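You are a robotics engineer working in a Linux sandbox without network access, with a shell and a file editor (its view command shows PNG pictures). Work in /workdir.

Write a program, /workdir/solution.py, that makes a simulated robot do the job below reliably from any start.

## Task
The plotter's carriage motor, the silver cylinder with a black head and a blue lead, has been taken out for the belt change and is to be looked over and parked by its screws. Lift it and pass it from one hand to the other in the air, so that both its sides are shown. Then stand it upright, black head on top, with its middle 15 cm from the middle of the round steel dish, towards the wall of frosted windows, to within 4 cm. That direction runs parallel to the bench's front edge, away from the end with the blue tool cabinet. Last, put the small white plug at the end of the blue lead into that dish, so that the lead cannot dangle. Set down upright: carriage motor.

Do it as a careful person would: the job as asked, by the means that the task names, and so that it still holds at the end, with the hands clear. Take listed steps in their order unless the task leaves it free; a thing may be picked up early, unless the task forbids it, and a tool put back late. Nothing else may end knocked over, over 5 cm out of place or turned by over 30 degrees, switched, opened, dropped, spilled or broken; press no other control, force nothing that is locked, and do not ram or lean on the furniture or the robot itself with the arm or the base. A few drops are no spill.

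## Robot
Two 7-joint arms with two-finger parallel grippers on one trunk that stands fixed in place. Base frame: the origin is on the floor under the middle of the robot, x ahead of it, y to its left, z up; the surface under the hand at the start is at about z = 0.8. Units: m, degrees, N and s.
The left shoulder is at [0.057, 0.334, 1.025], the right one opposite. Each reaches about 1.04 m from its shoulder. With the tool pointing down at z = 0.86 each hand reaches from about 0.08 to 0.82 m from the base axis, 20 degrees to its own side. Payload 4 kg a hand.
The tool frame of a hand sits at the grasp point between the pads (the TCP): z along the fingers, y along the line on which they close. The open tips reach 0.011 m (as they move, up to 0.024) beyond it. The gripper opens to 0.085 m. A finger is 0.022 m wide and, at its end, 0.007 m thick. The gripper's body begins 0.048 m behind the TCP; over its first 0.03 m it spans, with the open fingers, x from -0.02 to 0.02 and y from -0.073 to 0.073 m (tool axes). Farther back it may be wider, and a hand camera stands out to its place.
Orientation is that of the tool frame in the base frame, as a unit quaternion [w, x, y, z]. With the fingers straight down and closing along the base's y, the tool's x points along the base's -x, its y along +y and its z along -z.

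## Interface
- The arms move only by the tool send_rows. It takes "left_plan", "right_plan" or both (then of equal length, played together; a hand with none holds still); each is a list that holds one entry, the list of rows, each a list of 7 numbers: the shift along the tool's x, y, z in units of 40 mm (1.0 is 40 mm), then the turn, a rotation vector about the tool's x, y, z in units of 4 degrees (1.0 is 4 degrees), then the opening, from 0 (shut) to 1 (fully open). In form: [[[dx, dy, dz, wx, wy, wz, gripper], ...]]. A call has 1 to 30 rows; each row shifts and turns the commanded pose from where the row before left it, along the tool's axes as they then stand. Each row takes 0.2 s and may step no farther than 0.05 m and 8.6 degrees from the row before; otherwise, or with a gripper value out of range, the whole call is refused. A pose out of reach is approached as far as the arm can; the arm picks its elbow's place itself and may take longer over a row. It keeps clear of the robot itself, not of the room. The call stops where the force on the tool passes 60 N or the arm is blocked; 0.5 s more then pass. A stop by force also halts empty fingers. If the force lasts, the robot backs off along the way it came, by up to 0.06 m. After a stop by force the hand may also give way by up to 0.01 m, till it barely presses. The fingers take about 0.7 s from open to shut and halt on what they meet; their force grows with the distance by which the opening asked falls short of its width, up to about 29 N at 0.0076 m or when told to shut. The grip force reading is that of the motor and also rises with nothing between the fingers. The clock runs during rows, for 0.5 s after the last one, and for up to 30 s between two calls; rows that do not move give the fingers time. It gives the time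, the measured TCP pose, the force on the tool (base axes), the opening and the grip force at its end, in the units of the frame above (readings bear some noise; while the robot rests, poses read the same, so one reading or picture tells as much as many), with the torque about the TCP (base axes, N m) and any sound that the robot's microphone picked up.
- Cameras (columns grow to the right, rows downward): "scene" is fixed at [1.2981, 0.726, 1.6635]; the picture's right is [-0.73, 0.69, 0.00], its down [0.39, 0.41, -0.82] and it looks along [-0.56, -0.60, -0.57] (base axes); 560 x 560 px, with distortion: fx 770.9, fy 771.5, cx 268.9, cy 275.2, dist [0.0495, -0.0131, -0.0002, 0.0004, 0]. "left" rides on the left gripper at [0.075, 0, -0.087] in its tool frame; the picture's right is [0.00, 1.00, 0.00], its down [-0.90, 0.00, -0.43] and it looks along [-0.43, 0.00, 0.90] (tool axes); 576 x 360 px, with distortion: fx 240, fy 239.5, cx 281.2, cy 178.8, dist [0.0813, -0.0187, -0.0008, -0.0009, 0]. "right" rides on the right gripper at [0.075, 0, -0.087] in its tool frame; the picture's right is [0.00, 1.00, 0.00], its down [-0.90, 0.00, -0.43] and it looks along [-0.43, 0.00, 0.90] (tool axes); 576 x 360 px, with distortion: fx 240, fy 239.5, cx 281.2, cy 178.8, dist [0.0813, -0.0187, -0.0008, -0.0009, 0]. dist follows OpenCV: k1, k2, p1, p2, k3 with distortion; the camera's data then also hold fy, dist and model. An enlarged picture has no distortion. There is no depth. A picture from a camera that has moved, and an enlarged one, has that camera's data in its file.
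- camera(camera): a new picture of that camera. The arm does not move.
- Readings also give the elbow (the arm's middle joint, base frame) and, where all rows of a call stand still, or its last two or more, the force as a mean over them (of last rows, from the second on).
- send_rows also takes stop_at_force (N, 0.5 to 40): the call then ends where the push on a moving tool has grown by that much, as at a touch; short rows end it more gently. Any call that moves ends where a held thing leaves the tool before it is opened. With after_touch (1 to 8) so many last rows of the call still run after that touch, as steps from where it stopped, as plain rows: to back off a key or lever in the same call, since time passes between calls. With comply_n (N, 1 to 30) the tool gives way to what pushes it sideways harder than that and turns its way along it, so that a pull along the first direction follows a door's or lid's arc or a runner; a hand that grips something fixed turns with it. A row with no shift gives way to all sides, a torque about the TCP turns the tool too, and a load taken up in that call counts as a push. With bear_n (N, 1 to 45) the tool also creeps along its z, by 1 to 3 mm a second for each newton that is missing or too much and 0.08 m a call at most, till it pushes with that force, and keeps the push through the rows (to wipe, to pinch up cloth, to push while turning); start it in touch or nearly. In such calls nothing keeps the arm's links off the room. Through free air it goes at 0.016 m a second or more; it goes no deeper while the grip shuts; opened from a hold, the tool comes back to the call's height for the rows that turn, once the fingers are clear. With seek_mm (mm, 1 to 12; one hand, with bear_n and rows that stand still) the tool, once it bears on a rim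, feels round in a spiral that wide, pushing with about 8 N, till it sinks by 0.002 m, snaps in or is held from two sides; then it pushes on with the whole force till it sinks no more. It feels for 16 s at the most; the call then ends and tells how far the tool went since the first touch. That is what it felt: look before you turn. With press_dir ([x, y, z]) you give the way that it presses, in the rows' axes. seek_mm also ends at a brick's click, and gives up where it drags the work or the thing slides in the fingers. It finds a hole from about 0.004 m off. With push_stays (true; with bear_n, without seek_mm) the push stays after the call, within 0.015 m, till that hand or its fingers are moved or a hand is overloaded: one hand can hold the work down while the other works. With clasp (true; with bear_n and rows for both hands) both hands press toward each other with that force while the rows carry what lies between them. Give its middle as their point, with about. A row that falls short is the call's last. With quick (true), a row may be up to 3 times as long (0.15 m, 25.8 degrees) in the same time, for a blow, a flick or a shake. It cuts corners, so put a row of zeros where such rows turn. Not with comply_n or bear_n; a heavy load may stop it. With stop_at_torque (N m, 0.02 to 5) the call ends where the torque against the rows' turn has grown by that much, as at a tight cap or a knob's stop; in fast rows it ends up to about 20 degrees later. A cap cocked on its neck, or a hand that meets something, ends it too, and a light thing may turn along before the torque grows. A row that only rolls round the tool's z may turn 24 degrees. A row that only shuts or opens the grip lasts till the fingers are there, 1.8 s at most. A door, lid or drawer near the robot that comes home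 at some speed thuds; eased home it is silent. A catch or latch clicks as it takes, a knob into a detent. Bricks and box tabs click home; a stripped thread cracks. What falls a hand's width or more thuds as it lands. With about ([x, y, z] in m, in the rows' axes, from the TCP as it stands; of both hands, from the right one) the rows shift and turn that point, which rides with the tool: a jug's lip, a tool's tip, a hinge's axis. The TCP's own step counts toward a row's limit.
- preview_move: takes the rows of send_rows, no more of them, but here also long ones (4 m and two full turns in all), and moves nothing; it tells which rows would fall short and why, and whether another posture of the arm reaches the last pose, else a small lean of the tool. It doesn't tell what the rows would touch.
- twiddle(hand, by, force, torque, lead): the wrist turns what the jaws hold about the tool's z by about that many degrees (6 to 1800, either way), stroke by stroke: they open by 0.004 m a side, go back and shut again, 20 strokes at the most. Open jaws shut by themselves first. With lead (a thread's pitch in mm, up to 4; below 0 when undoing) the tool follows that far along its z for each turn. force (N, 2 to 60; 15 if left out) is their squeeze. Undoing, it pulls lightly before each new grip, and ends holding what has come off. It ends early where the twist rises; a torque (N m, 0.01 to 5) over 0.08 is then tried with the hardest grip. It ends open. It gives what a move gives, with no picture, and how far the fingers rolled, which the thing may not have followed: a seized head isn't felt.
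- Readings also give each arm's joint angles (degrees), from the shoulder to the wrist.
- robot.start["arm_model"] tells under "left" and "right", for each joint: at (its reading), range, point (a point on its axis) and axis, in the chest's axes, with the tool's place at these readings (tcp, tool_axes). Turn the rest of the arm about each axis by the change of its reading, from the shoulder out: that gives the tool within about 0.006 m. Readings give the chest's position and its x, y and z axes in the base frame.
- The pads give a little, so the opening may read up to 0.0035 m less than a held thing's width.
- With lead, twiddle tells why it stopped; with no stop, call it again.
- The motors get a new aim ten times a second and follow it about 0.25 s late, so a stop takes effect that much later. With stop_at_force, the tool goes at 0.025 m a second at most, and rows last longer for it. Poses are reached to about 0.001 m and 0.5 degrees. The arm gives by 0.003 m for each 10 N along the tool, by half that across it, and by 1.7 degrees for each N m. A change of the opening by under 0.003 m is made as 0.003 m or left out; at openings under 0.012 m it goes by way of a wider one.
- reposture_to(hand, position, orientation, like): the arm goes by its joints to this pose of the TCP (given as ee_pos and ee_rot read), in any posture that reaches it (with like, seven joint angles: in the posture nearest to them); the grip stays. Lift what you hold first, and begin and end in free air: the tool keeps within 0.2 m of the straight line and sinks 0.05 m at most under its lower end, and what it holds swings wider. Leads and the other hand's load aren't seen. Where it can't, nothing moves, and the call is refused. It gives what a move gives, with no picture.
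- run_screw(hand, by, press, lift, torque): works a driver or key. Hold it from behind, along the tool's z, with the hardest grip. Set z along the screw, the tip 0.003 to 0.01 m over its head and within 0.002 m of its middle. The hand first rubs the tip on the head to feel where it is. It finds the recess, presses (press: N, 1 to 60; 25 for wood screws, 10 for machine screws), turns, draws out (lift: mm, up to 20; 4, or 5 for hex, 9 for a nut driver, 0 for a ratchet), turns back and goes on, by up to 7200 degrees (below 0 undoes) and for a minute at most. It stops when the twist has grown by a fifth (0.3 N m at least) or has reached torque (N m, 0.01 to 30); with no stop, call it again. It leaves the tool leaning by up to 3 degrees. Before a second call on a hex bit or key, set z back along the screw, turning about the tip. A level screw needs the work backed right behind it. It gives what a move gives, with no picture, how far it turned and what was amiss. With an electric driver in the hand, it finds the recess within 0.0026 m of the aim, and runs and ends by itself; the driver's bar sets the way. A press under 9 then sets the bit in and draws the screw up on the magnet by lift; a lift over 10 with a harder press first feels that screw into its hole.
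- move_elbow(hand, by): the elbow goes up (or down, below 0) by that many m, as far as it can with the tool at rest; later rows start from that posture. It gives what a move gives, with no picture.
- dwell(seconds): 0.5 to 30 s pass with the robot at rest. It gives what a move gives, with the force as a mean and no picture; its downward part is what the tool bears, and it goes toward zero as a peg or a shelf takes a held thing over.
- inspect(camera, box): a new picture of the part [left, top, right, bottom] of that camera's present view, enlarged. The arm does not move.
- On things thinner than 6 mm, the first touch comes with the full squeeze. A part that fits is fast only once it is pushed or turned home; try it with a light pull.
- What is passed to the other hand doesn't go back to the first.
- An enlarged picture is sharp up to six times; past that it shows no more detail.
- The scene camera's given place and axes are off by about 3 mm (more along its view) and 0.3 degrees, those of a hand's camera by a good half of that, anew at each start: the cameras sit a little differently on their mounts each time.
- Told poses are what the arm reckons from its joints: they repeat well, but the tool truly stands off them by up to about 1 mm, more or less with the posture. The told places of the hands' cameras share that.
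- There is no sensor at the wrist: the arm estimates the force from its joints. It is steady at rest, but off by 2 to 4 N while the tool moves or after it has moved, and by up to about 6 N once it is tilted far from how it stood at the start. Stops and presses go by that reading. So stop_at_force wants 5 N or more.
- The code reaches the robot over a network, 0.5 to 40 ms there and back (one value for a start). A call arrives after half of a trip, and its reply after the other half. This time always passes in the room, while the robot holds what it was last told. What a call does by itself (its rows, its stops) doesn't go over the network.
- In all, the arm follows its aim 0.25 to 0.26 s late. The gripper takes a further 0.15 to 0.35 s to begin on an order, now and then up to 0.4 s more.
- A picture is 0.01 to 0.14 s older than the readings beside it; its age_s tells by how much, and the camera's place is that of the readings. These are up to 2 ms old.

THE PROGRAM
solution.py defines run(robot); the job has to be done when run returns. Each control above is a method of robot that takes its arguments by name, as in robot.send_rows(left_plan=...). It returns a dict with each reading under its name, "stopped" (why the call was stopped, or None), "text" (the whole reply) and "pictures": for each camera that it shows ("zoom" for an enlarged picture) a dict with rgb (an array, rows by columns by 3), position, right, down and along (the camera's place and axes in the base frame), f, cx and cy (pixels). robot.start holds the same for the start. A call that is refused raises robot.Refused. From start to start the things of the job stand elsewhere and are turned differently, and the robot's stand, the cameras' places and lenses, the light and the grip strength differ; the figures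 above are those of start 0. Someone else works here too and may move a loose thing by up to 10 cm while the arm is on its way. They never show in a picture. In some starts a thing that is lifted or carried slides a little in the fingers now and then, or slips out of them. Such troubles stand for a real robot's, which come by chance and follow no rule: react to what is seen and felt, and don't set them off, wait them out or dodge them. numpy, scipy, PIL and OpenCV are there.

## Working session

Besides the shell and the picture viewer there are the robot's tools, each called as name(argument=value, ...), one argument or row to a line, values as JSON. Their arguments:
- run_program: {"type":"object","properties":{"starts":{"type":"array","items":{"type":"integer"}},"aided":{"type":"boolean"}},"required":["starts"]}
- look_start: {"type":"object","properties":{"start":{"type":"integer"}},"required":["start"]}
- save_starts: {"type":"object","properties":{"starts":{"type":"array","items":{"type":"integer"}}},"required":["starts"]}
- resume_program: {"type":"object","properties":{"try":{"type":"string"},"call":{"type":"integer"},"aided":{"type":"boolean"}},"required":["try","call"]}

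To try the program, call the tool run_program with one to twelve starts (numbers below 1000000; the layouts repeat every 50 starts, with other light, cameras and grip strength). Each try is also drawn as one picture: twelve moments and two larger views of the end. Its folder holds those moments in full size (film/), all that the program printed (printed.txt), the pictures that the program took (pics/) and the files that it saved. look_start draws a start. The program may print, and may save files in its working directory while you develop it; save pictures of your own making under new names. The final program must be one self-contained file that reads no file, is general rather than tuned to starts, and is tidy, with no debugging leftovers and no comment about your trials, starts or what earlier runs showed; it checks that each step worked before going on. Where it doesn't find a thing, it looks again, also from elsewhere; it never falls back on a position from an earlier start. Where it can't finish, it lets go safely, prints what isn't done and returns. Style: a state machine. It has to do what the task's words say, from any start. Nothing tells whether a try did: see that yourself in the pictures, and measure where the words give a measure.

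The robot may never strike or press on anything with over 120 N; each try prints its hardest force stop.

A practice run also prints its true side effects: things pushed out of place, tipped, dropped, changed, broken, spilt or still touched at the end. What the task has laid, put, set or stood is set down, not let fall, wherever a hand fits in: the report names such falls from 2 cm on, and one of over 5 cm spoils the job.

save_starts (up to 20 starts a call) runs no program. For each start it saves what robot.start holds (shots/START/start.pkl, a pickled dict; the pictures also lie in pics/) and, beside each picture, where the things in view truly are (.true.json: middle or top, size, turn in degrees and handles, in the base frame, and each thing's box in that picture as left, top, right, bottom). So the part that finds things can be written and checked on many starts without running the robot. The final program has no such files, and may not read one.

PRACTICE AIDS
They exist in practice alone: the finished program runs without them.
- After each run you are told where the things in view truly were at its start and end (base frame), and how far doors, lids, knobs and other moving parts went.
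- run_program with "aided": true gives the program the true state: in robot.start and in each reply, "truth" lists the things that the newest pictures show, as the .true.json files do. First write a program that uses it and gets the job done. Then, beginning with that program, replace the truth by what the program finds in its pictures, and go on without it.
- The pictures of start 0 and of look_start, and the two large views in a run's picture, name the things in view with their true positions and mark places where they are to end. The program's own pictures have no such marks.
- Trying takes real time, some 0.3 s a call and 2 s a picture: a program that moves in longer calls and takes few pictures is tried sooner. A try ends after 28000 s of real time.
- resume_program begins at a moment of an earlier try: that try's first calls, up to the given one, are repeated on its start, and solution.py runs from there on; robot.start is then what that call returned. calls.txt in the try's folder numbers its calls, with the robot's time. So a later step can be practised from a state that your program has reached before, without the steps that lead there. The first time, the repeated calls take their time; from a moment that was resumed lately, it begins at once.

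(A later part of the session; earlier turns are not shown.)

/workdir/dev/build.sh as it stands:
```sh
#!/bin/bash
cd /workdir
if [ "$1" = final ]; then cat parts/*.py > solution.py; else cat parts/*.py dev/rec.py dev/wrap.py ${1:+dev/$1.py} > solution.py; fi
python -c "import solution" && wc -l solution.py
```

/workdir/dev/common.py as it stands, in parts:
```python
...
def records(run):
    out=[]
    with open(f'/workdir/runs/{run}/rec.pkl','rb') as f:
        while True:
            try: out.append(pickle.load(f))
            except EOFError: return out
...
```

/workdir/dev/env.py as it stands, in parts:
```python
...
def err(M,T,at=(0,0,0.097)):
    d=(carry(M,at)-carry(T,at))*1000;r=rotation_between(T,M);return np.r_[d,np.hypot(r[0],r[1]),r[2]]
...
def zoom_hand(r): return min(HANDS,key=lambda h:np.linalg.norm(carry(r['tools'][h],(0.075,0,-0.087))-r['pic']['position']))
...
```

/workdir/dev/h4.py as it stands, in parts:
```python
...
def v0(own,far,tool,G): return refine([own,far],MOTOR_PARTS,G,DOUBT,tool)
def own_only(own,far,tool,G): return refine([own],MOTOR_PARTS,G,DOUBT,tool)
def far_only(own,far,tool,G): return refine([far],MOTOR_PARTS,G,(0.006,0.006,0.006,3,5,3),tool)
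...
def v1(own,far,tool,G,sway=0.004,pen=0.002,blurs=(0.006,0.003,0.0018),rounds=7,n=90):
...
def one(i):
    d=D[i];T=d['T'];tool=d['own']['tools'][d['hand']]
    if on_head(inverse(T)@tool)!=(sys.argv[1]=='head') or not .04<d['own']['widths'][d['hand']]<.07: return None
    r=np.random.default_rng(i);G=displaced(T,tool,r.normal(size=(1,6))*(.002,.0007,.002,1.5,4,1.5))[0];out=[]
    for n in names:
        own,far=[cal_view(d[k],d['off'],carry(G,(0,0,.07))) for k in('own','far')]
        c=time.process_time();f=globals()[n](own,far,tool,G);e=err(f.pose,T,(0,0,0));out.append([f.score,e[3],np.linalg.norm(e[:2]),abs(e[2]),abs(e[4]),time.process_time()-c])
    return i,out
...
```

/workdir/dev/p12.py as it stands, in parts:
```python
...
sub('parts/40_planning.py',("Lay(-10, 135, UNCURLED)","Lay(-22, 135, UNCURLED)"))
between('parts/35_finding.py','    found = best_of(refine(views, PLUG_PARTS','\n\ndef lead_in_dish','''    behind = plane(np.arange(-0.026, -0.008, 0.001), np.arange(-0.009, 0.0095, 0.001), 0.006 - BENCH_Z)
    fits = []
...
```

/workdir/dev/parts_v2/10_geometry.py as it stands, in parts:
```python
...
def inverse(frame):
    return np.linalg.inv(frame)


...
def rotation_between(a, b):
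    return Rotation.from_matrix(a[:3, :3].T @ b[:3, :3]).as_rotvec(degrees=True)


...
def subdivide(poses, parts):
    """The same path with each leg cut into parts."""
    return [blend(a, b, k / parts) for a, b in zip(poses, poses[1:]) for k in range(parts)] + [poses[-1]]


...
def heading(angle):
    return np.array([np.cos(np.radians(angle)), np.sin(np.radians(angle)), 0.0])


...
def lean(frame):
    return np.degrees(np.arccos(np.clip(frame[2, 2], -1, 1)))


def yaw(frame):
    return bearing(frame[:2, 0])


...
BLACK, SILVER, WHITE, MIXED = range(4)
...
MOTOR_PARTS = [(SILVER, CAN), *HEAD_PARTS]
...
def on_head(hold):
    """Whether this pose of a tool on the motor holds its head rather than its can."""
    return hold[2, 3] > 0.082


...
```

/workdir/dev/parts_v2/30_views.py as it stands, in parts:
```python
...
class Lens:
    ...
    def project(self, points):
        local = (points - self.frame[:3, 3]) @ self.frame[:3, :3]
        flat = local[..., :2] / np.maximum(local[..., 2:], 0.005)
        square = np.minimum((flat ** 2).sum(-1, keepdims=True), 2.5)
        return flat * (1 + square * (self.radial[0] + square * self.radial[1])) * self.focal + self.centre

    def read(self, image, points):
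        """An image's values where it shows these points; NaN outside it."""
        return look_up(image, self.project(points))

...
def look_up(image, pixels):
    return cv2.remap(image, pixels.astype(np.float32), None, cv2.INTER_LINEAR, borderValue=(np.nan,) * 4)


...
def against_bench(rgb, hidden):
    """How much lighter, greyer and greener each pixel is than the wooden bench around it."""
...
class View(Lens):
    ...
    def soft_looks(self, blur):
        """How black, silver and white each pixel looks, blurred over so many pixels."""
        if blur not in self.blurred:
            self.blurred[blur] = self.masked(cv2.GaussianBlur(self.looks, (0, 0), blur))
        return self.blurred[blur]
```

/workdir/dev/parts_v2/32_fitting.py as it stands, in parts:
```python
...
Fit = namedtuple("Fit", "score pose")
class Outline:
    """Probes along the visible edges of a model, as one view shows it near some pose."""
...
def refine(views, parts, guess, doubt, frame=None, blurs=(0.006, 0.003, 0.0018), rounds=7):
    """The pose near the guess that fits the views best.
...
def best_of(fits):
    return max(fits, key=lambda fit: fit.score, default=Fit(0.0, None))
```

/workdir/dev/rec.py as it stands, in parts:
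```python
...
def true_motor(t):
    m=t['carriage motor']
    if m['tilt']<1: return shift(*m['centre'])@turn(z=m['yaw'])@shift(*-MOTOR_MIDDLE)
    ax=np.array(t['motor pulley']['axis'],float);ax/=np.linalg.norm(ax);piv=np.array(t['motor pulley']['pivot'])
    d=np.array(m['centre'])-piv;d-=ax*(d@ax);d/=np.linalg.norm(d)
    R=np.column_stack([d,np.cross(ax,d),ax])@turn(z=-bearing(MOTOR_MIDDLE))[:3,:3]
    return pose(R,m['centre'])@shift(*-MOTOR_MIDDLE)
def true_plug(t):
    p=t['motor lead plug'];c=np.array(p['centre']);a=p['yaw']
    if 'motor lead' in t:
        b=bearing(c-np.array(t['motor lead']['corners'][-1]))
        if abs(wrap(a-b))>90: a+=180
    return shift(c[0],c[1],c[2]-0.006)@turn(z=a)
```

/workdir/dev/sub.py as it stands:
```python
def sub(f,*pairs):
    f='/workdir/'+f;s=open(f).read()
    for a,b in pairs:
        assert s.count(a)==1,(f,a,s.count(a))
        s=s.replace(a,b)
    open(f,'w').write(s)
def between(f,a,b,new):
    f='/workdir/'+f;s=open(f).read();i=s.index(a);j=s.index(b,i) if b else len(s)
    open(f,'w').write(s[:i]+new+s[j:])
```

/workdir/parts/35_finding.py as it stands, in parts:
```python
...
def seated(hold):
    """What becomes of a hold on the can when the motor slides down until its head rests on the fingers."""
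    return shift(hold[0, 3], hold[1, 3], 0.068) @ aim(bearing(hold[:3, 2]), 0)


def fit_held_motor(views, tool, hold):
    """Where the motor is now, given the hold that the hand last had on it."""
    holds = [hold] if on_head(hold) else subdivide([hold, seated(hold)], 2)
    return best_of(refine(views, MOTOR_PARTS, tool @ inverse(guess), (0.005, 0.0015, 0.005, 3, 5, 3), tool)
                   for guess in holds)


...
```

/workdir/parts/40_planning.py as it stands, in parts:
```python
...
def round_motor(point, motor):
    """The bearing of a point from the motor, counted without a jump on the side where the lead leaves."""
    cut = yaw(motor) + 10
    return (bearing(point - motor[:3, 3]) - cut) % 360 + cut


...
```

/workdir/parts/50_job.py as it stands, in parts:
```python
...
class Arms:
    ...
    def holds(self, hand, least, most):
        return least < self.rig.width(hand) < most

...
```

View /workdir/view/a.png

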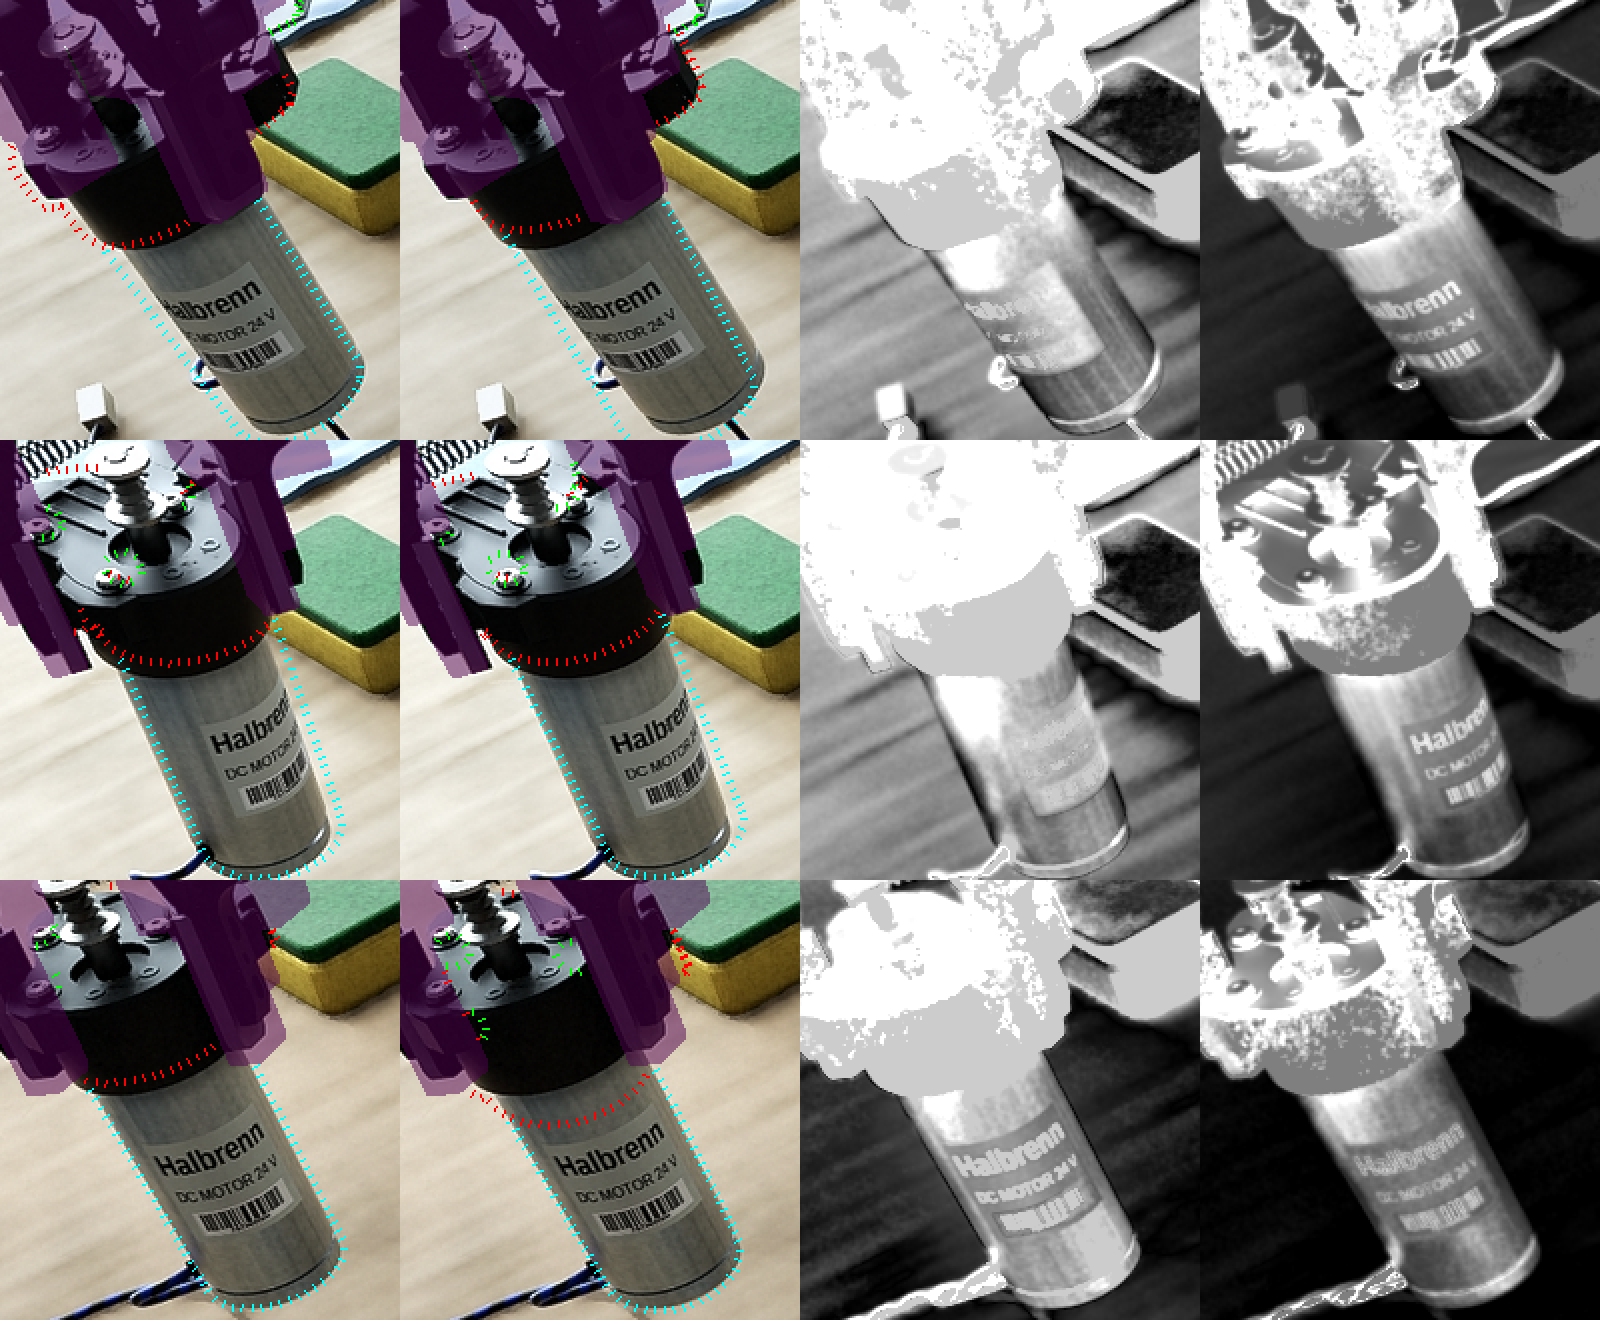

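```bash
cd /workdir/dev; export OMP_NUM_THREADS=1; cat > h4x.py <<'E'
def pickbest(own,far,tool,G): return best_of([v0(own,far,tool,G),own_only(own,far,tool,G)])
def relook(v,top=2):
    light,grey,tint=against_bench(v.rgb,v.hidden);neutral=np.clip(grey,0,1)*np.clip(3-np.abs(tint)/0.08,0,1)
    v.looks[...,0]=0.5*neutral+0.5*np.clip(-light,-0.5,top);return v
def l1(own,far,tool,G): return v0(relook(own),relook(far),tool,G)
def l1s(own,far,tool,G): return v1(relook(own),relook(far),tool,G)
_c=Outline.contrast
def contrast(self,poses,blur):
    if not getattr(self.view,'generic',0) or not len(self.points): return _c(self,poses,blur)
    reach=float(np.clip(np.round(blur*self.scale),1,24))
    pixels=self.view.project(self.points@poses[:,:3,:3].transpose(0,2,1)+poses[:,None,:3,3])
    looks=self.view.soft_looks(0.6*reach)
    d=look_up(looks,pixels-reach*self.normals)-look_up(looks,pixels+reach*self.normals)
    step=np.where(self.labels==BLACK,-d[...,0],np.where(self.labels==WHITE,d[...,0],np.abs(d[...,0])+np.maximum(d[...,1],0)))
    return np.nansum(np.tanh(step/0.7),axis=1)
Outline.contrast=contrast
def gen(v):
    light,grey,tint=against_bench(v.rgb,v.hidden);neutral=np.clip(grey,0,1)*np.clip(3-np.abs(tint)/0.08,0,1)
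    v.looks=np.dstack([light,neutral,neutral]);v.generic=1;return v
def l2(own,far,tool,G): return v0(gen(own),gen(far),tool,G)
def l2s(own,far,tool,G): return v1(gen(own),gen(far),tool,G)
def l2own(own,far,tool,G): return own_only(gen(own),gen(far),tool,G)
def l2far(own,far,tool,G): return far_only(gen(own),gen(far),tool,G)
E
time python h4.py head v0 pickbest l1 l1s l2own l2far l2 l2s
```

```text
120
v0        score [26.5 30.8 52.6] tilt [ 1.1  4.   5.2 12.3] foot xy [ 2.9 10.6 25.3] z [1.9 4.7 6.6] yaw [1.7 3.7 8.1] cpu 0.08
pickbest  score [31.9 40.5 54.7] tilt [1.1 2.8 4.  5.1] foot xy [ 2.6  8.8 12.8] z [ 1.8  3.9 26.6] yaw [1.7 5.1 8.1] cpu 0.11
l1        score [30.  36.6 57.6] tilt [ 1.1  4.   4.7 12. ] foot xy [ 3.  10.6 24.1] z [1.9 4.3 6.5] yaw [1.7 3.8 8.6] cpu 0.11
l1s       score [30.1 38.2 57.5] tilt [1.2 2.6 3.4 8.1] foot xy [ 2.4  8.4 13.4] z [1.5 4.  5.2] yaw [1.8 3.9 8.5] cpu 0.11
l2own     score [34.8 42.7 59.9] tilt [ 2.3 10.3 11.6 16.3] foot xy [ 4.4 22.7 32. ] z [ 1.7 11.3 19.1] yaw [2.3 6.  7.6] cpu 0.07
l2far     score [43.1 50.9 67.9] tilt [ 1.4  5.4  6.2 11.2] foot xy [ 4.8 15.4 30.7] z [ 1.6  5.8 20.2] yaw [ 2.8  7.2 11. ] cpu 0.07
l2        score [38.3 52.2 64.6] tilt [ 0.8  3.3  4.5 10.4] foot xy [ 2.9  9.1 20.3] z [1.4 3.8 6.2] yaw [1.9 3.9 9.4] cpu 0.11
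l2s       score [45.9 54.9 65.8] tilt [0.9 2.8 3.9 6. ] foot xy [ 2.5  8.2 12.6] z [1.2 3.6 7.9] yaw [1.9 4.4 8.4] cpu 0.11
015_start26 stand_motor1 0 6 tilt [1.7 1.1 4.1 0.8 1.8 5.6 4.  3.8] score [38.  44.3 46.4 52.8 55.9 68.  60.3 62.2]
021_start10 stand_motor1 0 82 tilt [1.1 2.  1.3 1.  2.2 2.8 1.1 4.1] score [55.2 62.5 57.9 62.1 57.4 64.9 58.8 57.5]
021_start38 stand_motor1 2 93 tilt [1.1 1.1 3.6 1.2 4.4 6.6 4.4 3.5] score [41.2 41.2 47.  51.5 63.6 51.9 60.4 60.7]
021_start8 stand_motor2 0 100 tilt [8.4 1.7 2.7 2.5 8.7 5.4 0.8 5.3] score [30.9 52.1 44.8 43.2 53.1 66.3 61.8 60.4]
022_start188 stand_motor1 0 118 tilt [4.2 4.2 4.6 3.9 0.8 6.2 4.8 6. ] score [46.1 46.1 52.1 47.6 56.7 59.9 57.  57.6]
022_start188 stand_motor1 2 119 tilt [4.  4.  4.8 0.8 2.9 6.1 4.5 5. ] score [46.6 46.6 47.9 53.8 61.  51.8 59.4 60. ]
029_start13 stand_motor1 0 154 tilt [0.7 2.2 0.7 0.2 3.6 5.4 1.4 4.3] score [34.3 46.  39.5 39.9 53.8 63.3 59.3 59.7]
032_start912218 stand_motor1 2 173 tilt [12.3  0.8 12.   4.7  4.6  6.5 10.4  6. ] score [39.  48.2 42.8 44.8 53.  59.1 49.5 61.2]
real	1m22.258s
user	2m24.074s
sys	0m2.871s
```

```bash
cd /workdir/dev; export OMP_NUM_THREADS=1; cat > h6.py <<'E'
from env import *
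import re
out=[]
for run in sorted(r for r in os.listdir('/workdir/runs') if os.path.exists(f'/workdir/runs/{r}/rec.pkl') and int(r[:3])>=19):
    L=open(f'/workdir/runs/{run}/log.txt').read().split('\n');prev=None
    for i,l in enumerate(L):
        m=re.search(r'(pass|stand)_motor(\d+)\s+fit_held_motor ([\d.]+) .* t(\d+) err\((-?\d+),(-?\d+),(-?\d+) t(\d+)',l)
        if m and m[1]=='pass': prev=int(m[8])
    R=records(run)
    if not any(r['truth'] for r in R): continue
    for tag in sorted({r['tag'] for r in R if r['tag'].startswith('pass_motor')}):
        idx=[i for i,r in enumerate(R) if r['tag']==tag];nxt=R[idx[-1]+1:idx[-1]+12]
        if not nxt or not nxt[0]['tag'].startswith('stand'): continue
        Z=[r for r in nxt if r['tag']==nxt[0]['tag'] and r['cam']=='zoom'];h=zoom_hand(Z[1])
        try: holds=[inverse(true_motor(z['truth']))@z['tools'][h] for z in Z[1::2]];Tp=true_motor(R[idx[-1]]['truth'])
        except Exception: continue
        T1=true_motor(Z[1]['truth'])
        a=err(T1,Tp);b=rotation_between(holds[0],holds[-1])
        out.append((a[3],np.linalg.norm(b)))
        if a[3]>3 or np.linalg.norm(b)>3: print(run,tag,'tilt at pass %.0f'%lean(Tp),'change',a,'then',b,(holds[-1]-holds[0])[:3,3]*1000)
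print(len(out),np.percentile(out,[50,90,100],axis=0))
E
python h6.py
```

```text
019_start26 pass_motor1 tilt at pass 1 change [ 0.7  1.5 -0.4  5.3  5.6] then [ 0.1  0.1 -1.1] [-0.9  0.   0.8]
019_start27 pass_motor1 tilt at pass 9 change [-0.7 -0.5 -2.7  0.8  0.4] then [0.7 5.3 5.5] [-0.4 -0.4  4.3]
021_start10 pass_motor1 tilt at pass 0 change [ 1. -1. -2.  0.  0.] then [ 0.7 -0.5  3.2] [-0.2  0.8  0.8]
021_start39 pass_motor1 tilt at pass 1 change [-1.1  1.8 -3.6  4.6  4.5] then [-0.4 -0.5  2.2] [ 0.1  0.4 -0.4]
022_start1003 pass_motor1 tilt at pass 12 change [ 0.9 -0.1 -2.6  0.8  2.2] then [-2.1  3.2  1.3] [-1.4 -1.7  4.3]
022_start1311 pass_motor1 tilt at pass 12 change [-0.6  0.5 -2.2  0.   2.5] then [-0.3 -0.1 -4.6] [ 0.5 -0.7  0.7]
022_start137 pass_motor1 tilt at pass 11 change [ 0.7  2.3 -1.3  0.6 -1.6] then [-0.2 -0.2  3.2] [0.6 0.7 0.4]
023_start2219 pass_motor1 tilt at pass 3 change [-1.   2.8 -3.   0.  -0.6] then [ 1.3  0.5 -3.8] [ 1.3 -0.4  0.2]
025_start13 pass_motor1 tilt at pass 2 change [ 1.3 -0.5 -2.1  0.   4.3] then [ 0.5  0.2 -3.9] [ 0.7 -0.7  0.4]
025_start2000 pass_motor1 tilt at pass 3 change [89.5  8.  -2.7  1.1  4.1] then [ 1.1 -0.5 -3.8] [ 1.  -1.8 -0. ]
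025_start40 pass_motor1 tilt at pass 1 change [-2.2  0.7 -2.8  0.6  0.7] then [ 1.   0.1 -3.1] [ 0.9 -0.4  0.7]
029_start1209 pass_motor1 tilt at pass 2 change [ 0.8 -0.8 -2.   0.6 -1.9] then [ 0.3  0.6 -3.1] [ 0.6 -0.8 -0.2]
032_start912218 pass_motor1 tilt at pass 12 change [-0.1 -0.6 -1.1  0.6 -2.4] then [-0.5  0.   3. ] [-0.3  0.4 -0.1]
52 [[0.6 1.9]
 [1.1 3.9]
 [5.3 7.7]]
```

```bash
cd /workdir/dev; export OMP_NUM_THREADS=1; sed -i 's/(.002,.0007,.002,1.5,4,1.5)/(.002,.0007,.002,1,float(os.environ.get("SY",2)),2)/' h4.py; cat >> h4x.py <<'E'
def prior(own,far,tool,G): return Fit(0,G)
def t1(own,far,tool,G): return refine([own,far],MOTOR_PARTS,G,(0.004,0.0015,0.004,1,1.5,3),tool)
def t2(own,far,tool,G): return refine([own,far],MOTOR_PARTS,G,(0.003,0.001,0.003,0.7,1.0,2),tool)
def _with(D_,f,*a,**k):
    global DOUBT
    old,DOUBT=DOUBT,D_;r=f(*a,**k);DOUBT=old;return r
def t1s(*a): return _with((0.004,0.0015,0.004,1,1.5,3),v1,*a)
def t2s(*a): return _with((0.003,0.001,0.003,0.7,1.0,2),v1,*a)
def t1sl(*a): return _with((0.004,0.0015,0.004,1,1.5,3),l1s,*a)
def t1own(*a): return _with((0.003,0.001,0.003,1,1.5,2),own_only,*a)
def t1pick(*a): return _with((0.003,0.001,0.003,1,1.5,2),pickbest,*a)
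E
SY=2 python h4.py head prior v0 t1 t2 t1own t1pick t2s t1sl t1s;SY=5 python h4.py head prior v0 t1 t2 t1own t1pick t2s t1sl t1s | head -10
```

```text
120
prior     score [0. 0. 0.] tilt [2.  3.3 3.8 5.6] foot xy [ 3.9  8.3 10.5] z [1.5 4.  5.9] yaw [1.3 4.5 6.5] cpu 0.00
v0        score [28.6 31.7 52.2] tilt [ 1.1  3.5  4.9 12.7] foot xy [ 2.9 10.  26.3] z [2.  5.1 6.8] yaw [1.8 4.2 7.9] cpu 0.09
t1        score [26.5 30.9 52.2] tilt [0.9 2.3 2.6 5.1] foot xy [ 2.7  7.6 11.8] z [1.7 4.1 6.6] yaw [1.6 4.  8.2] cpu 0.09
t2        score [26.4 29.9 51.7] tilt [0.9 2.2 2.4 3.5] foot xy [2.7 6.8 9.6] z [1.7 4.2 5.7] yaw [1.5 4.  6.1] cpu 0.08
t1own     score [29.  34.6 44.5] tilt [1.  2.1 2.6 3.9] foot xy [2.7 7.2 9.6] z [1.4 4.3 5.8] yaw [1.5 4.5 7.8] cpu 0.04
t1pick    score [35.  39.7 54.3] tilt [0.8 1.9 2.6 3.7] foot xy [2.2 6.5 8.8] z [1.5 3.7 4.4] yaw [1.5 3.7 6.1] cpu 0.11
t2s       score [27.8 32.6 53.1] tilt [0.8 1.7 2.  3.3] foot xy [2.1 5.1 8.1] z [1.2 3.1 4.8] yaw [1.6 3.9 5.7] cpu 0.09
t1sl      score [30.4 37.  58. ] tilt [0.9 1.7 2.1 3.1] foot xy [2.5 6.5 8.4] z [1.3 3.5 8.9] yaw [1.8 4.1 8.7] cpu 0.11
t1s       score [29.  33.2 53.9] tilt [0.9 1.6 1.9 5.7] foot xy [ 2.   5.3 13.8] z [1.2 3.1 5.4] yaw [1.8 4.1 8.1] cpu 0.09
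019_start27 stand_motor1 0 28 tilt [1.  3.  2.4 0.8 2.  2.  2.4 2.5 3.6] score [ 0.  37.  35.9 32.5 43.1 43.1 37.2 41.8 38.5]
032_start912218 stand_motor1 2 173 tilt [ 3.2 12.7  2.8  2.2  0.8  0.8  2.3  2.8  5.7] score [ 0.  38.3 32.3 33.7 46.4 46.4 32.5 48.3 39. ]
120
prior     score [0. 0. 0.] tilt [ 3.9  8.   8.7 13.6] foot xy [ 7.2 15.9 23.3] z [1.5 4.1 7.5] yaw [1.3 4.5 6.6] cpu 0.00
v0        score [22.7 30.5 52.9] tilt [ 1.1  4.3  5.8 12.2] foot xy [ 3.  12.6 24.7] z [2.1 4.6 6.7] yaw [1.7 4.  8. ] cpu 0.09
t1        score [21.9 31.5 52.9] tilt [1.1 3.1 4.4 8.7] foot xy [ 2.8 10.2 22.1] z [1.9 4.6 6.5] yaw [1.7 4.4 8.4] cpu 0.09
t2        score [17.1 30.  50. ] tilt [1.2 4.2 6.4 9.9] foot xy [ 3.  11.8 20.6] z [2.  4.6 8.6] yaw [1.4 4.  8.1] cpu 0.09
t1own     score [23.7 33.7 44.7] tilt [ 1.4  2.9  4.1 10.3] foot xy [ 2.8  9.  21.3] z [ 1.5  4.2 13.2] yaw [1.6 4.5 6.5] cpu 0.05
t1pick    score [31.7 39.9 54.5] tilt [1.  2.4 3.6 9.2] foot xy [ 2.4  7.  19.2] z [1.6 3.8 6. ] yaw [1.4 4.3 7.7] cpu 0.12
t2s       score [21.6 30.1 51.4] tilt [1.2 4.6 6.1 9.9] foot xy [ 2.5 12.1 18.5] z [1.2 3.6 7.5] yaw [1.5 3.9 6.2] cpu 0.09
t1sl      score [29.1 36.6 57.1] tilt [1.1 3.  3.5 7. ] foot xy [ 2.5  8.2 14.9] z [ 1.4  4.2 11.4] yaw [1.7 4.3 9. ] cpu 0.12
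t1s       score [27.5 31.7 53.6] tilt [1.  2.7 4.8 8.8] foot xy [ 2.   9.5 19.1] z [1.1 3.4 5.9] yaw [1.9 4.3 8.3] cpu 0.09
```

```bash
cd /workdir; python - <<'E'
import sys;sys.path.insert(0,'dev')
from sub import sub
sub('parts/35_finding.py',('''    """Where the motor is now, given the hold that the hand last had on it."""
    holds = [hold] if on_head(hold) else subdivide([hold, seated(hold)], 2)
    return best_of(refine(views, MOTOR_PARTS, tool @ inverse(guess), (0.005, 0.0015, 0.005, 3, 5, 3), tool)
                   for guess in holds)
''','''    """Where the motor is now, given the hold that the hand last had on it. The first view is that hand's own.

    The can may slide and swing in the fingers. The head sits more firmly, but glare may spoil a far view of it.
    """
    if on_head(hold):
        return best_of(refine(some, MOTOR_PARTS, tool @ inverse(hold), (0.003, 0.001, 0.003, 1, 1.5, 2), tool)
                       for some in (views, views[:1]))
    return best_of(refine(views, MOTOR_PARTS, tool @ inverse(guess), (0.005, 0.0015, 0.005, 3, 5, 3), tool)
                   for guess in subdivide([hold, seated(hold)], 2))
'''))
E
python - <<'E'
import glob,cv2,numpy as np
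fs=sorted(glob.glob('runs/031_start912218/pics/*.png'));k=[f.split('_')[-1][:-4] for f in fs];ts=[]
for i in range(len(fs)-11):
    if k[i:i+7]==['scene','left','right','left','right','left','right'] and int(fs[i].split('/')[-1][:3])>150:
        for j in (i+9,i+10):
            im=cv2.imread(fs[j]);h,w=im.shape[:2];im=cv2.resize(im[:,w//2-h//2:w//2+h//2],(300,300));cv2.putText(im,fs[j].split('/')[-1][:3],(4,16),0,.55,(0,255,0),2);ts.append(im)
while len(ts)%6: ts.append(ts[0]*0)
cv2.imwrite('view/a.png',np.vstack([np.hstack(ts[i:i+6]) for i in range(0,len(ts),6)]))
E
```

```text
(no output)
```

View /workdir/view/a.png

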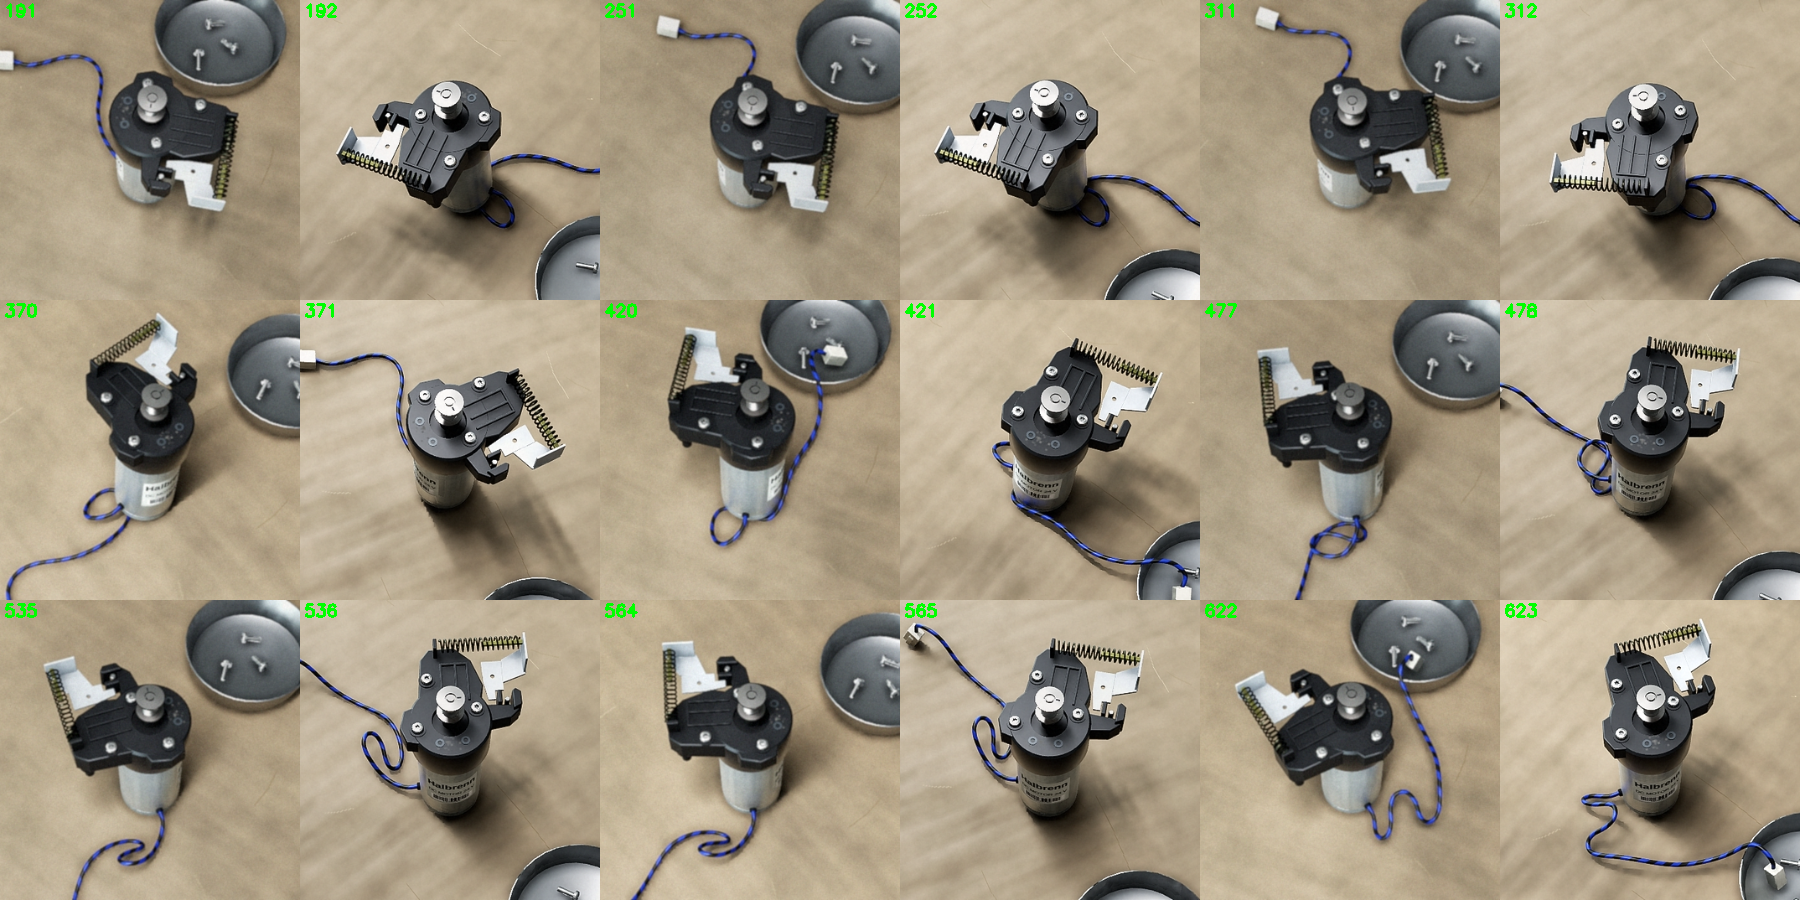

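```bash
cd /workdir; python - <<'E'
import glob,cv2,numpy as np
ts=[]
for s in (751588,359937,164990,418101,573092,423802,887536,31744,52955):
    fs=sorted(glob.glob(f'runs/031_start{s}/pics/*.png'))
    last=max(i for i,f in enumerate(fs) if 'zoom' not in f);z=[f for f in fs[last:] if 'zoom' in f][:2]
    for f in z:
        im=cv2.imread(f);h,w=im.shape[:2];im=cv2.resize(im[h//8:h*7//8,w//2-h*3//8:w//2+h*3//8],(300,300),interpolation=cv2.INTER_CUBIC);cv2.putText(im,str(s),(4,16),0,.55,(0,255,0),2);ts.append(im)
cv2.imwrite('view/a.png',np.vstack([np.hstack(ts[i:i+6]) for i in range(0,len(ts),6)]))
E
```

```text
(no output)
```

View /workdir/view/a.png

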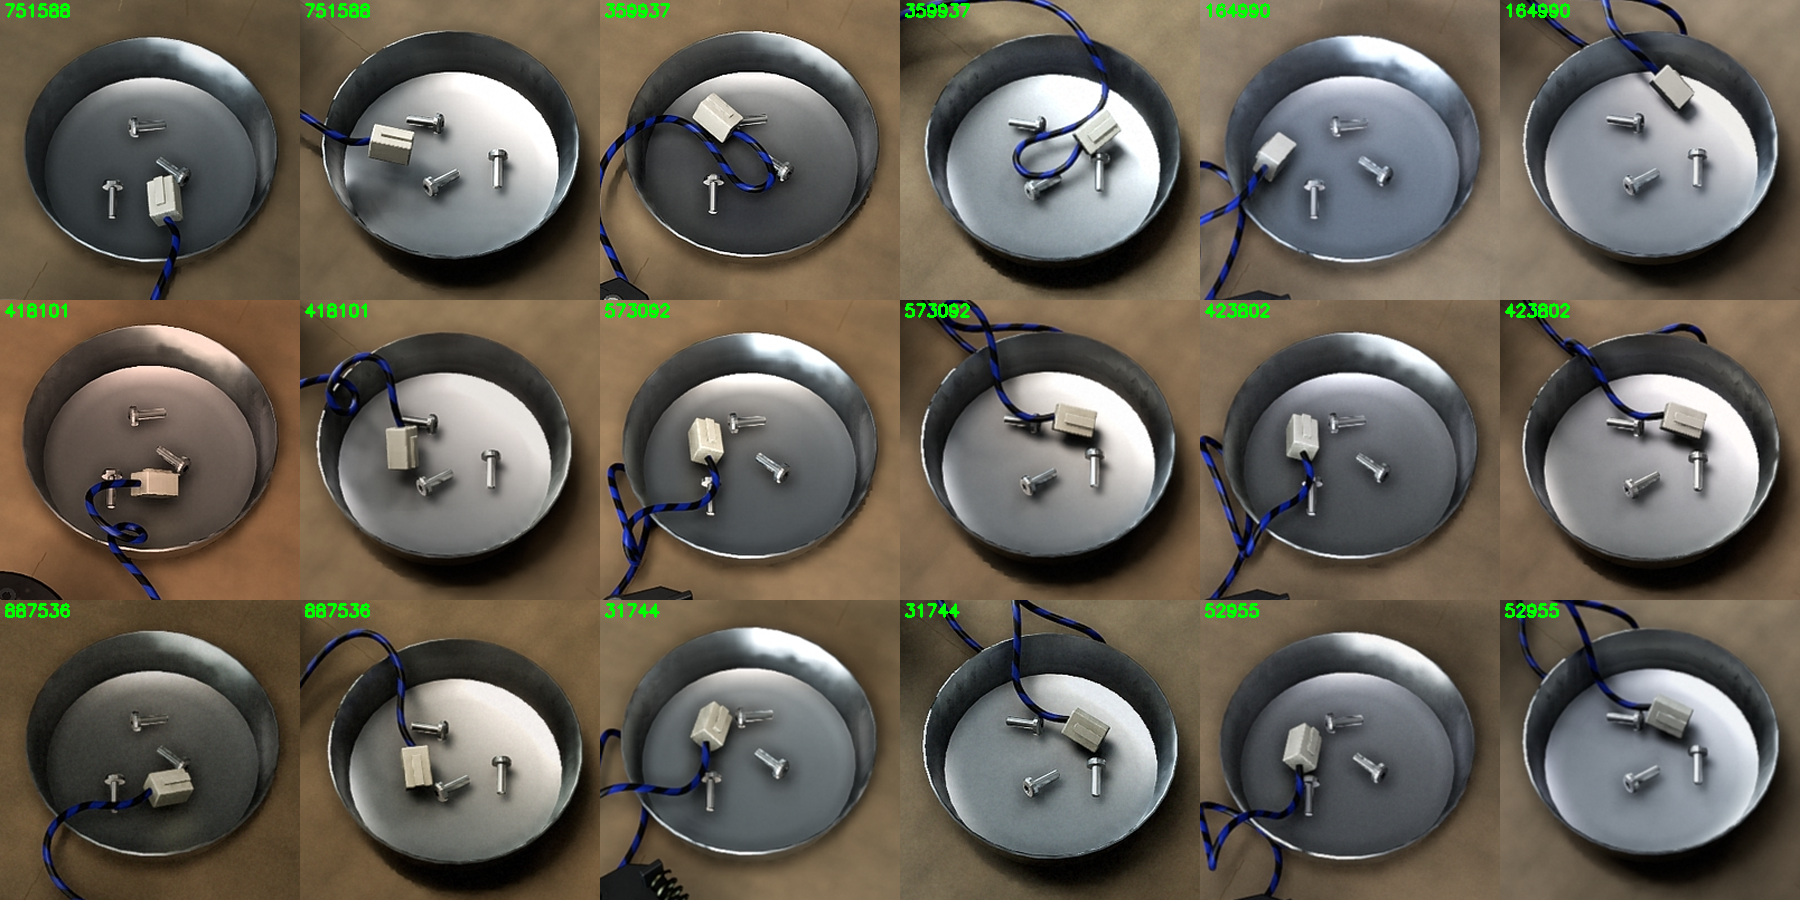

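```bash
cd /workdir; cat dev/wind.py; grep -n "def free_places" -A24 parts/35_finding.py; grep -n "def lead_in_dish" -A12 parts/35_finding.py; cat > dev/hover.py <<'E'
from env import *
import re
rows=[]
for run in sorted(r for r in os.listdir('/workdir/runs') if os.path.exists(f'/workdir/runs/{r}/rec.pkl') and int(r[:3])>=int(sys.argv[1])):
    L=open(f'/workdir/runs/{run}/log.txt').read();m=re.findall(r'lay_plug\d+   PLAN plug_trip [\d.]+ end \[(-?\d+), (-?\d+), \d+\] y(-?\d+)',L)
    R=records(run)
    if not m or not R[-1]['truth']: continue
    t=R[-1]['truth'];D=np.array(t['steel parts dish']['centre']);P=np.array(t['motor lead plug']['centre']);x,y,a=map(float,m[-1])
    place=np.array([x,y])-D[:2]*1000;pre=[r for r in R if r['tag'].startswith('fetch_plug')][-1]['truth'];P0=true_plug(pre);M=true_motor(t)
    side=np.sign(round_motor(D,M)-round_motor(P0[:3,3],M))
    rows.append((P[2],'%-18s place %s yaw %4d past %5.1f side %2d end %s r %2d z %.3f yaw %4d  dM %3d'%(run,place.round(),a,place@heading(a)[:2],side,((P-D)[:2]*1000).round(),np.linalg.norm((P-D)[:2])*1000,P[2],yaw(true_plug(t)),yaw(M))))
for z,s in sorted(rows,reverse=True): print(s)
E
cd dev; python hover.py 21
```

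```text
from env import *
import re,os
rows=[]
for d in sorted(glob.glob('/workdir/runs/01[5-9]_start*')+glob.glob('/workdir/runs/0[23]*_start*')):
    try: L=open(d+'/log.txt').read()
    except: continue
    for m in re.finditer(r'fit_plug \S+ \[(-?\d+), (-?\d+), \d+\] y(-?\d+)[^\n]*\n(?:[^\n]*POSTURE[^\n]*\n)?[^\n]*-> LAY_PLUG[^\n]*true M \[(-?\d+), (-?\d+), \d+\] y(-?\d+)(?:[^\n]*\n){1,12}?[^\n]*PLAN plug_trip (\S+) end \[(-?\d+), (-?\d+), \d+\] y(-?\d+)(?:[^\n]*\n){1,3}?[^\n]*lay_plug\d -> SURVEY[^\n]*P \[(\S+), (\S+), (\S+)\]',L):
        px,py,y0,mx,my,myaw,c,ex,ey,y1,fx,fy,fz=map(float,m.groups())
        M=shift(mx/1e3,my/1e3,.8)@turn(z=myaw);a0=round_motor(np.array([px,py,800])/1e3,M);a1=round_motor(np.array([ex,ey,800])/1e3,M)
        t=wrap(y1-y0);rel0=wrap(y0-a0);drag=np.hypot(fx*1e3-ex,fy*1e3-ey)
        if drag<60: rows.append((round(rel0+t-(a1-a0)),round(rel0),round(t),round(drag),round(fz*1e3),os.path.basename(d)[2:].replace('_start',':')))
rows.sort();print('rel1/rel0/turn/drag/z');print(' | '.join('%d/%d/%d d%d z%d'%(r[0],r[1],r[2],r[3],r[4]-800) for r in rows))
a=np.array([r[:4] for r in rows]);w=(abs(a[:,0])>180)
print('wound',w.sum(),a[w,3].mean(),a[w,3].max(),'not',(~w).sum(),a[~w,3].mean(),a[~w,3].max())
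153:def free_places(views, dish, entry):
154-    """The places on the floor of the dish that are smoothest, and so free of screws.
155-
156-    The lead crosses the rim at the entry and may draw the plug towards it, so that way has to be free too.
157-    """
158-    points = plane_around(dish[:3, 3], DISH_RADIUS, 0.001, 0.007)
159-    radius = np.linalg.norm((points - dish[:3, 3])[..., :2], axis=2)
160-    lights = [np.nan_to_num(view.read(view.light, points)) for view in views]
161-    detail = sum(np.abs(light - cv2.medianBlur(light, 5)) + np.abs(light - cv2.GaussianBlur(light, (0, 0), 3))
162-                 for light in lights)
163-    clutter = cv2.GaussianBlur(detail * (radius < 0.034), (0, 0), 6)
164-    pull = (entry - points)[..., :2].transpose(2, 0, 1) / np.linalg.norm(entry - points, axis=2)
165-    swept = np.max([ndimage.map_coordinates(clutter, np.indices(clutter.shape) + cells * pull, order=1)
166-                    for cells in range(-4, 25, 4)], axis=0)
167-    return peaks((1 - swept / clutter.max() - 5 * radius) * (radius < 0.02), points, 8, 2)
168-
169-
170-class Bench:
171-    """The bench's front edge, and how high things stand on it: whatever no view shows bare wood through."""
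172-
173-    CELL = 0.01
174-    CELLS = plane(WORK_XS[::2], WORK_YS[::2], 0)
175-
176-    def __init__(self, views):
177-        bare = [cv2.erode(cv2.dilate(np.nan_to_num(view.bare), np.ones((5, 5))),
146:def lead_in_dish(views, dish):
147-    """Whether the blue lead shows within the rim of the dish, in each of the views."""
148-    points = plane_around(dish[:3, 3], DISH_RADIUS, 0.001, DISH_RIM)
149-    inside = points[np.linalg.norm((points - dish[:3, 3])[..., :2], axis=2) < DISH_RADIUS - 0.004][None]
150-    return all(lead_at([view], inside) > 0.001 for view in views)
151-
152-
153-def free_places(views, dish, entry):
154-    """The places on the floor of the dish that are smoothest, and so free of screws.
155-
156-    The lead crosses the rim at the entry and may draw the plug towards it, so that way has to be free too.
157-    """
158-    points = plane_around(dish[:3, 3], DISH_RADIUS, 0.001, 0.007)
029_start8335      place [-21.   4.] yaw -147 past  15.4 side -1 end [2. 9.] r  9 z 0.818 yaw  124  dM  61
021_start13        place [20. -2.] yaw  -79 past   5.8 side  1 end [17. 17.] r 24 z 0.817 yaw   50  dM  29
022_start188       place [21.  1.] yaw  -18 past  19.7 side  1 end [14.  5.] r 14 z 0.816 yaw  -73  dM -13
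022_start1003      place [19.  1.] yaw  -51 past  11.2 side  1 end [9. 8.] r 12 z 0.816 yaw  -86  dM -15
021_start38        place [21.  2.] yaw  -70 past   5.3 side  1 end [17.  9.] r 19 z 0.816 yaw  -70  dM -15
030_start35        place [19.  1.] yaw   13 past  18.7 side -1 end [ 20. -26.] r 32 z 0.815 yaw  -71  dM  59
029_start1209      place [-11.  15.] yaw -133 past  -3.5 side  1 end [-3. 25.] r 25 z 0.815 yaw  -74  dM -13
025_start2000      place [14.  0.] yaw  -61 past   6.8 side -1 end [19. -5.] r 19 z 0.815 yaw -141  dM 134
023_start2051      place [20. -1.] yaw  -76 past   5.8 side  1 end [17.  6.] r 18 z 0.815 yaw   52  dM -19
022_start85        place [-16.  16.] yaw -152 past   6.6 side -1 end [11. 19.] r 21 z 0.815 yaw  123  dM  58
022_start1106      place [ -8. -20.] yaw -110 past  21.5 side -1 end [  2. -17.] r 17 z 0.815 yaw -177  dM 149
030_start37        place [18.  1.] yaw  -54 past   9.8 side -1 end [22. -4.] r 22 z 0.814 yaw   15  dM  58
029_start49        place [19.  1.] yaw  -75 past   4.0 side -1 end [26.  6.] r 26 z 0.814 yaw  155  dM 151
025_start40        place [12.  0.] yaw  -52 past   7.4 side -1 end [12.  3.] r 12 z 0.814 yaw -166  dM 134
023_start2380      place [22. -1.] yaw  -46 past  16.0 side  1 end [16.  7.] r 17 z 0.814 yaw  -63  dM -15
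023_start2329      place [21.  1.] yaw  -62 past   9.0 side -1 end [21.  4.] r 21 z 0.814 yaw   -4  dM 133
023_start2274      place [21.  0.] yaw  -74 past   5.8 side -1 end [23. -3.] r 23 z 0.814 yaw   -8  dM 133
023_start2219      place [21.  1.] yaw  -41 past  15.2 side -1 end [29. -3.] r 29 z 0.814 yaw   49  dM 134
022_start137       place [-12.  18.] yaw  153 past  18.9 side -1 end [ 1. 14.] r 14 z 0.814 yaw   74  dM  58
022_start1311      place [22.  0.] yaw   -6 past  21.9 side -1 end [ 31. -18.] r 35 z 0.814 yaw -137  dM 164
022_start1209      place [21. -1.] yaw  -52 past  13.7 side  1 end [10. 12.] r 15 z 0.814 yaw  -45  dM  -9
022_start1055      place [20.  1.] yaw  -42 past  14.2 side -1 end [22.  0.] r 22 z 0.814 yaw   22  dM 150
021_start8         place [-12.  17.] yaw -148 past   1.2 side  1 end [-8. 18.] r 19 z 0.814 yaw  -22  dM  31
021_start39        place [21.  0.] yaw  -40 past  16.1 side -1 end [26.  0.] r 26 z 0.814 yaw   10  dM 148
021_start37        place [20.  1.] yaw  -31 past  16.6 side -1 end [19. -6.] r 19 z 0.814 yaw -140  dM  86
021_start35        place [-15.  16.] yaw  139 past  21.8 side -1 end [-6. 12.] r 13 z 0.814 yaw   42  dM  88
021_start14        place [-14.  16.] yaw -146 past   2.7 side  1 end [-10.  15.] r 18 z 0.814 yaw  -19  dM  28
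021_start10        place [-15.  16.] yaw -151 past   5.4 side  1 end [-8. 15.] r 17 z 0.814 yaw  -21  dM  29
032_start912218    place [-13.  17.] yaw -159 past   6.0 side  1 end [-9. 15.] r 17 z 0.813 yaw  133  dM  -2
030_start8335      place [19.  0.] yaw   -3 past  19.0 side -1 end [18. -5.] r 18 z 0.813 yaw  -86  dM  59
029_start5014      place [-9. 17.] yaw -167 past   4.9 side  1 end [-8. 14.] r 16 z 0.813 yaw  -40  dM  29
029_start137       place [18.  0.] yaw  -75 past   4.7 side -1 end [26. 10.] r 27 z 0.813 yaw   29  dM  59
029_start13        place [-11.  16.] yaw -130 past  -5.2 side  1 end [-7. 16.] r 17 z 0.813 yaw  161  dM  34
025_start41        place [-8. 12.] yaw -157 past   2.7 side  1 end [-6. 13.] r 14 z 0.813 yaw  132  dM -10
025_start13        place [12. -2.] yaw  -58 past   8.1 side  1 end [ 9. 13.] r 15 z 0.813 yaw   58  dM  31
023_start2165      place [19.  0.] yaw  -34 past  15.8 side -1 end [28.  6.] r 28 z 0.813 yaw   37  dM 134
023_start2107      place [19.  1.] yaw  -35 past  15.0 side -1 end [26. -9.] r 27 z 0.813 yaw   43  dM 134
030_start85        place [18.  1.] yaw   10 past  17.9 side -1 end [16. -6.] r 17 z 0.812 yaw  -82  dM  59
025_start2165      place [11. -1.] yaw  -57 past   6.8 side -1 end [ 10. -10.] r 14 z 0.812 yaw   10  dM 134
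025_start1311      place [14. -1.] yaw  -11 past  13.9 side -1 end [18. -7.] r 19 z 0.812 yaw -142  dM 163
023_start2000      place [22. -2.] yaw  -80 past   5.8 side -1 end [ 28. -15.] r 31 z 0.811 yaw -149  dM 133
```

```bash
cd /workdir; dev/build.sh
```

```text
1672 solution.py
```

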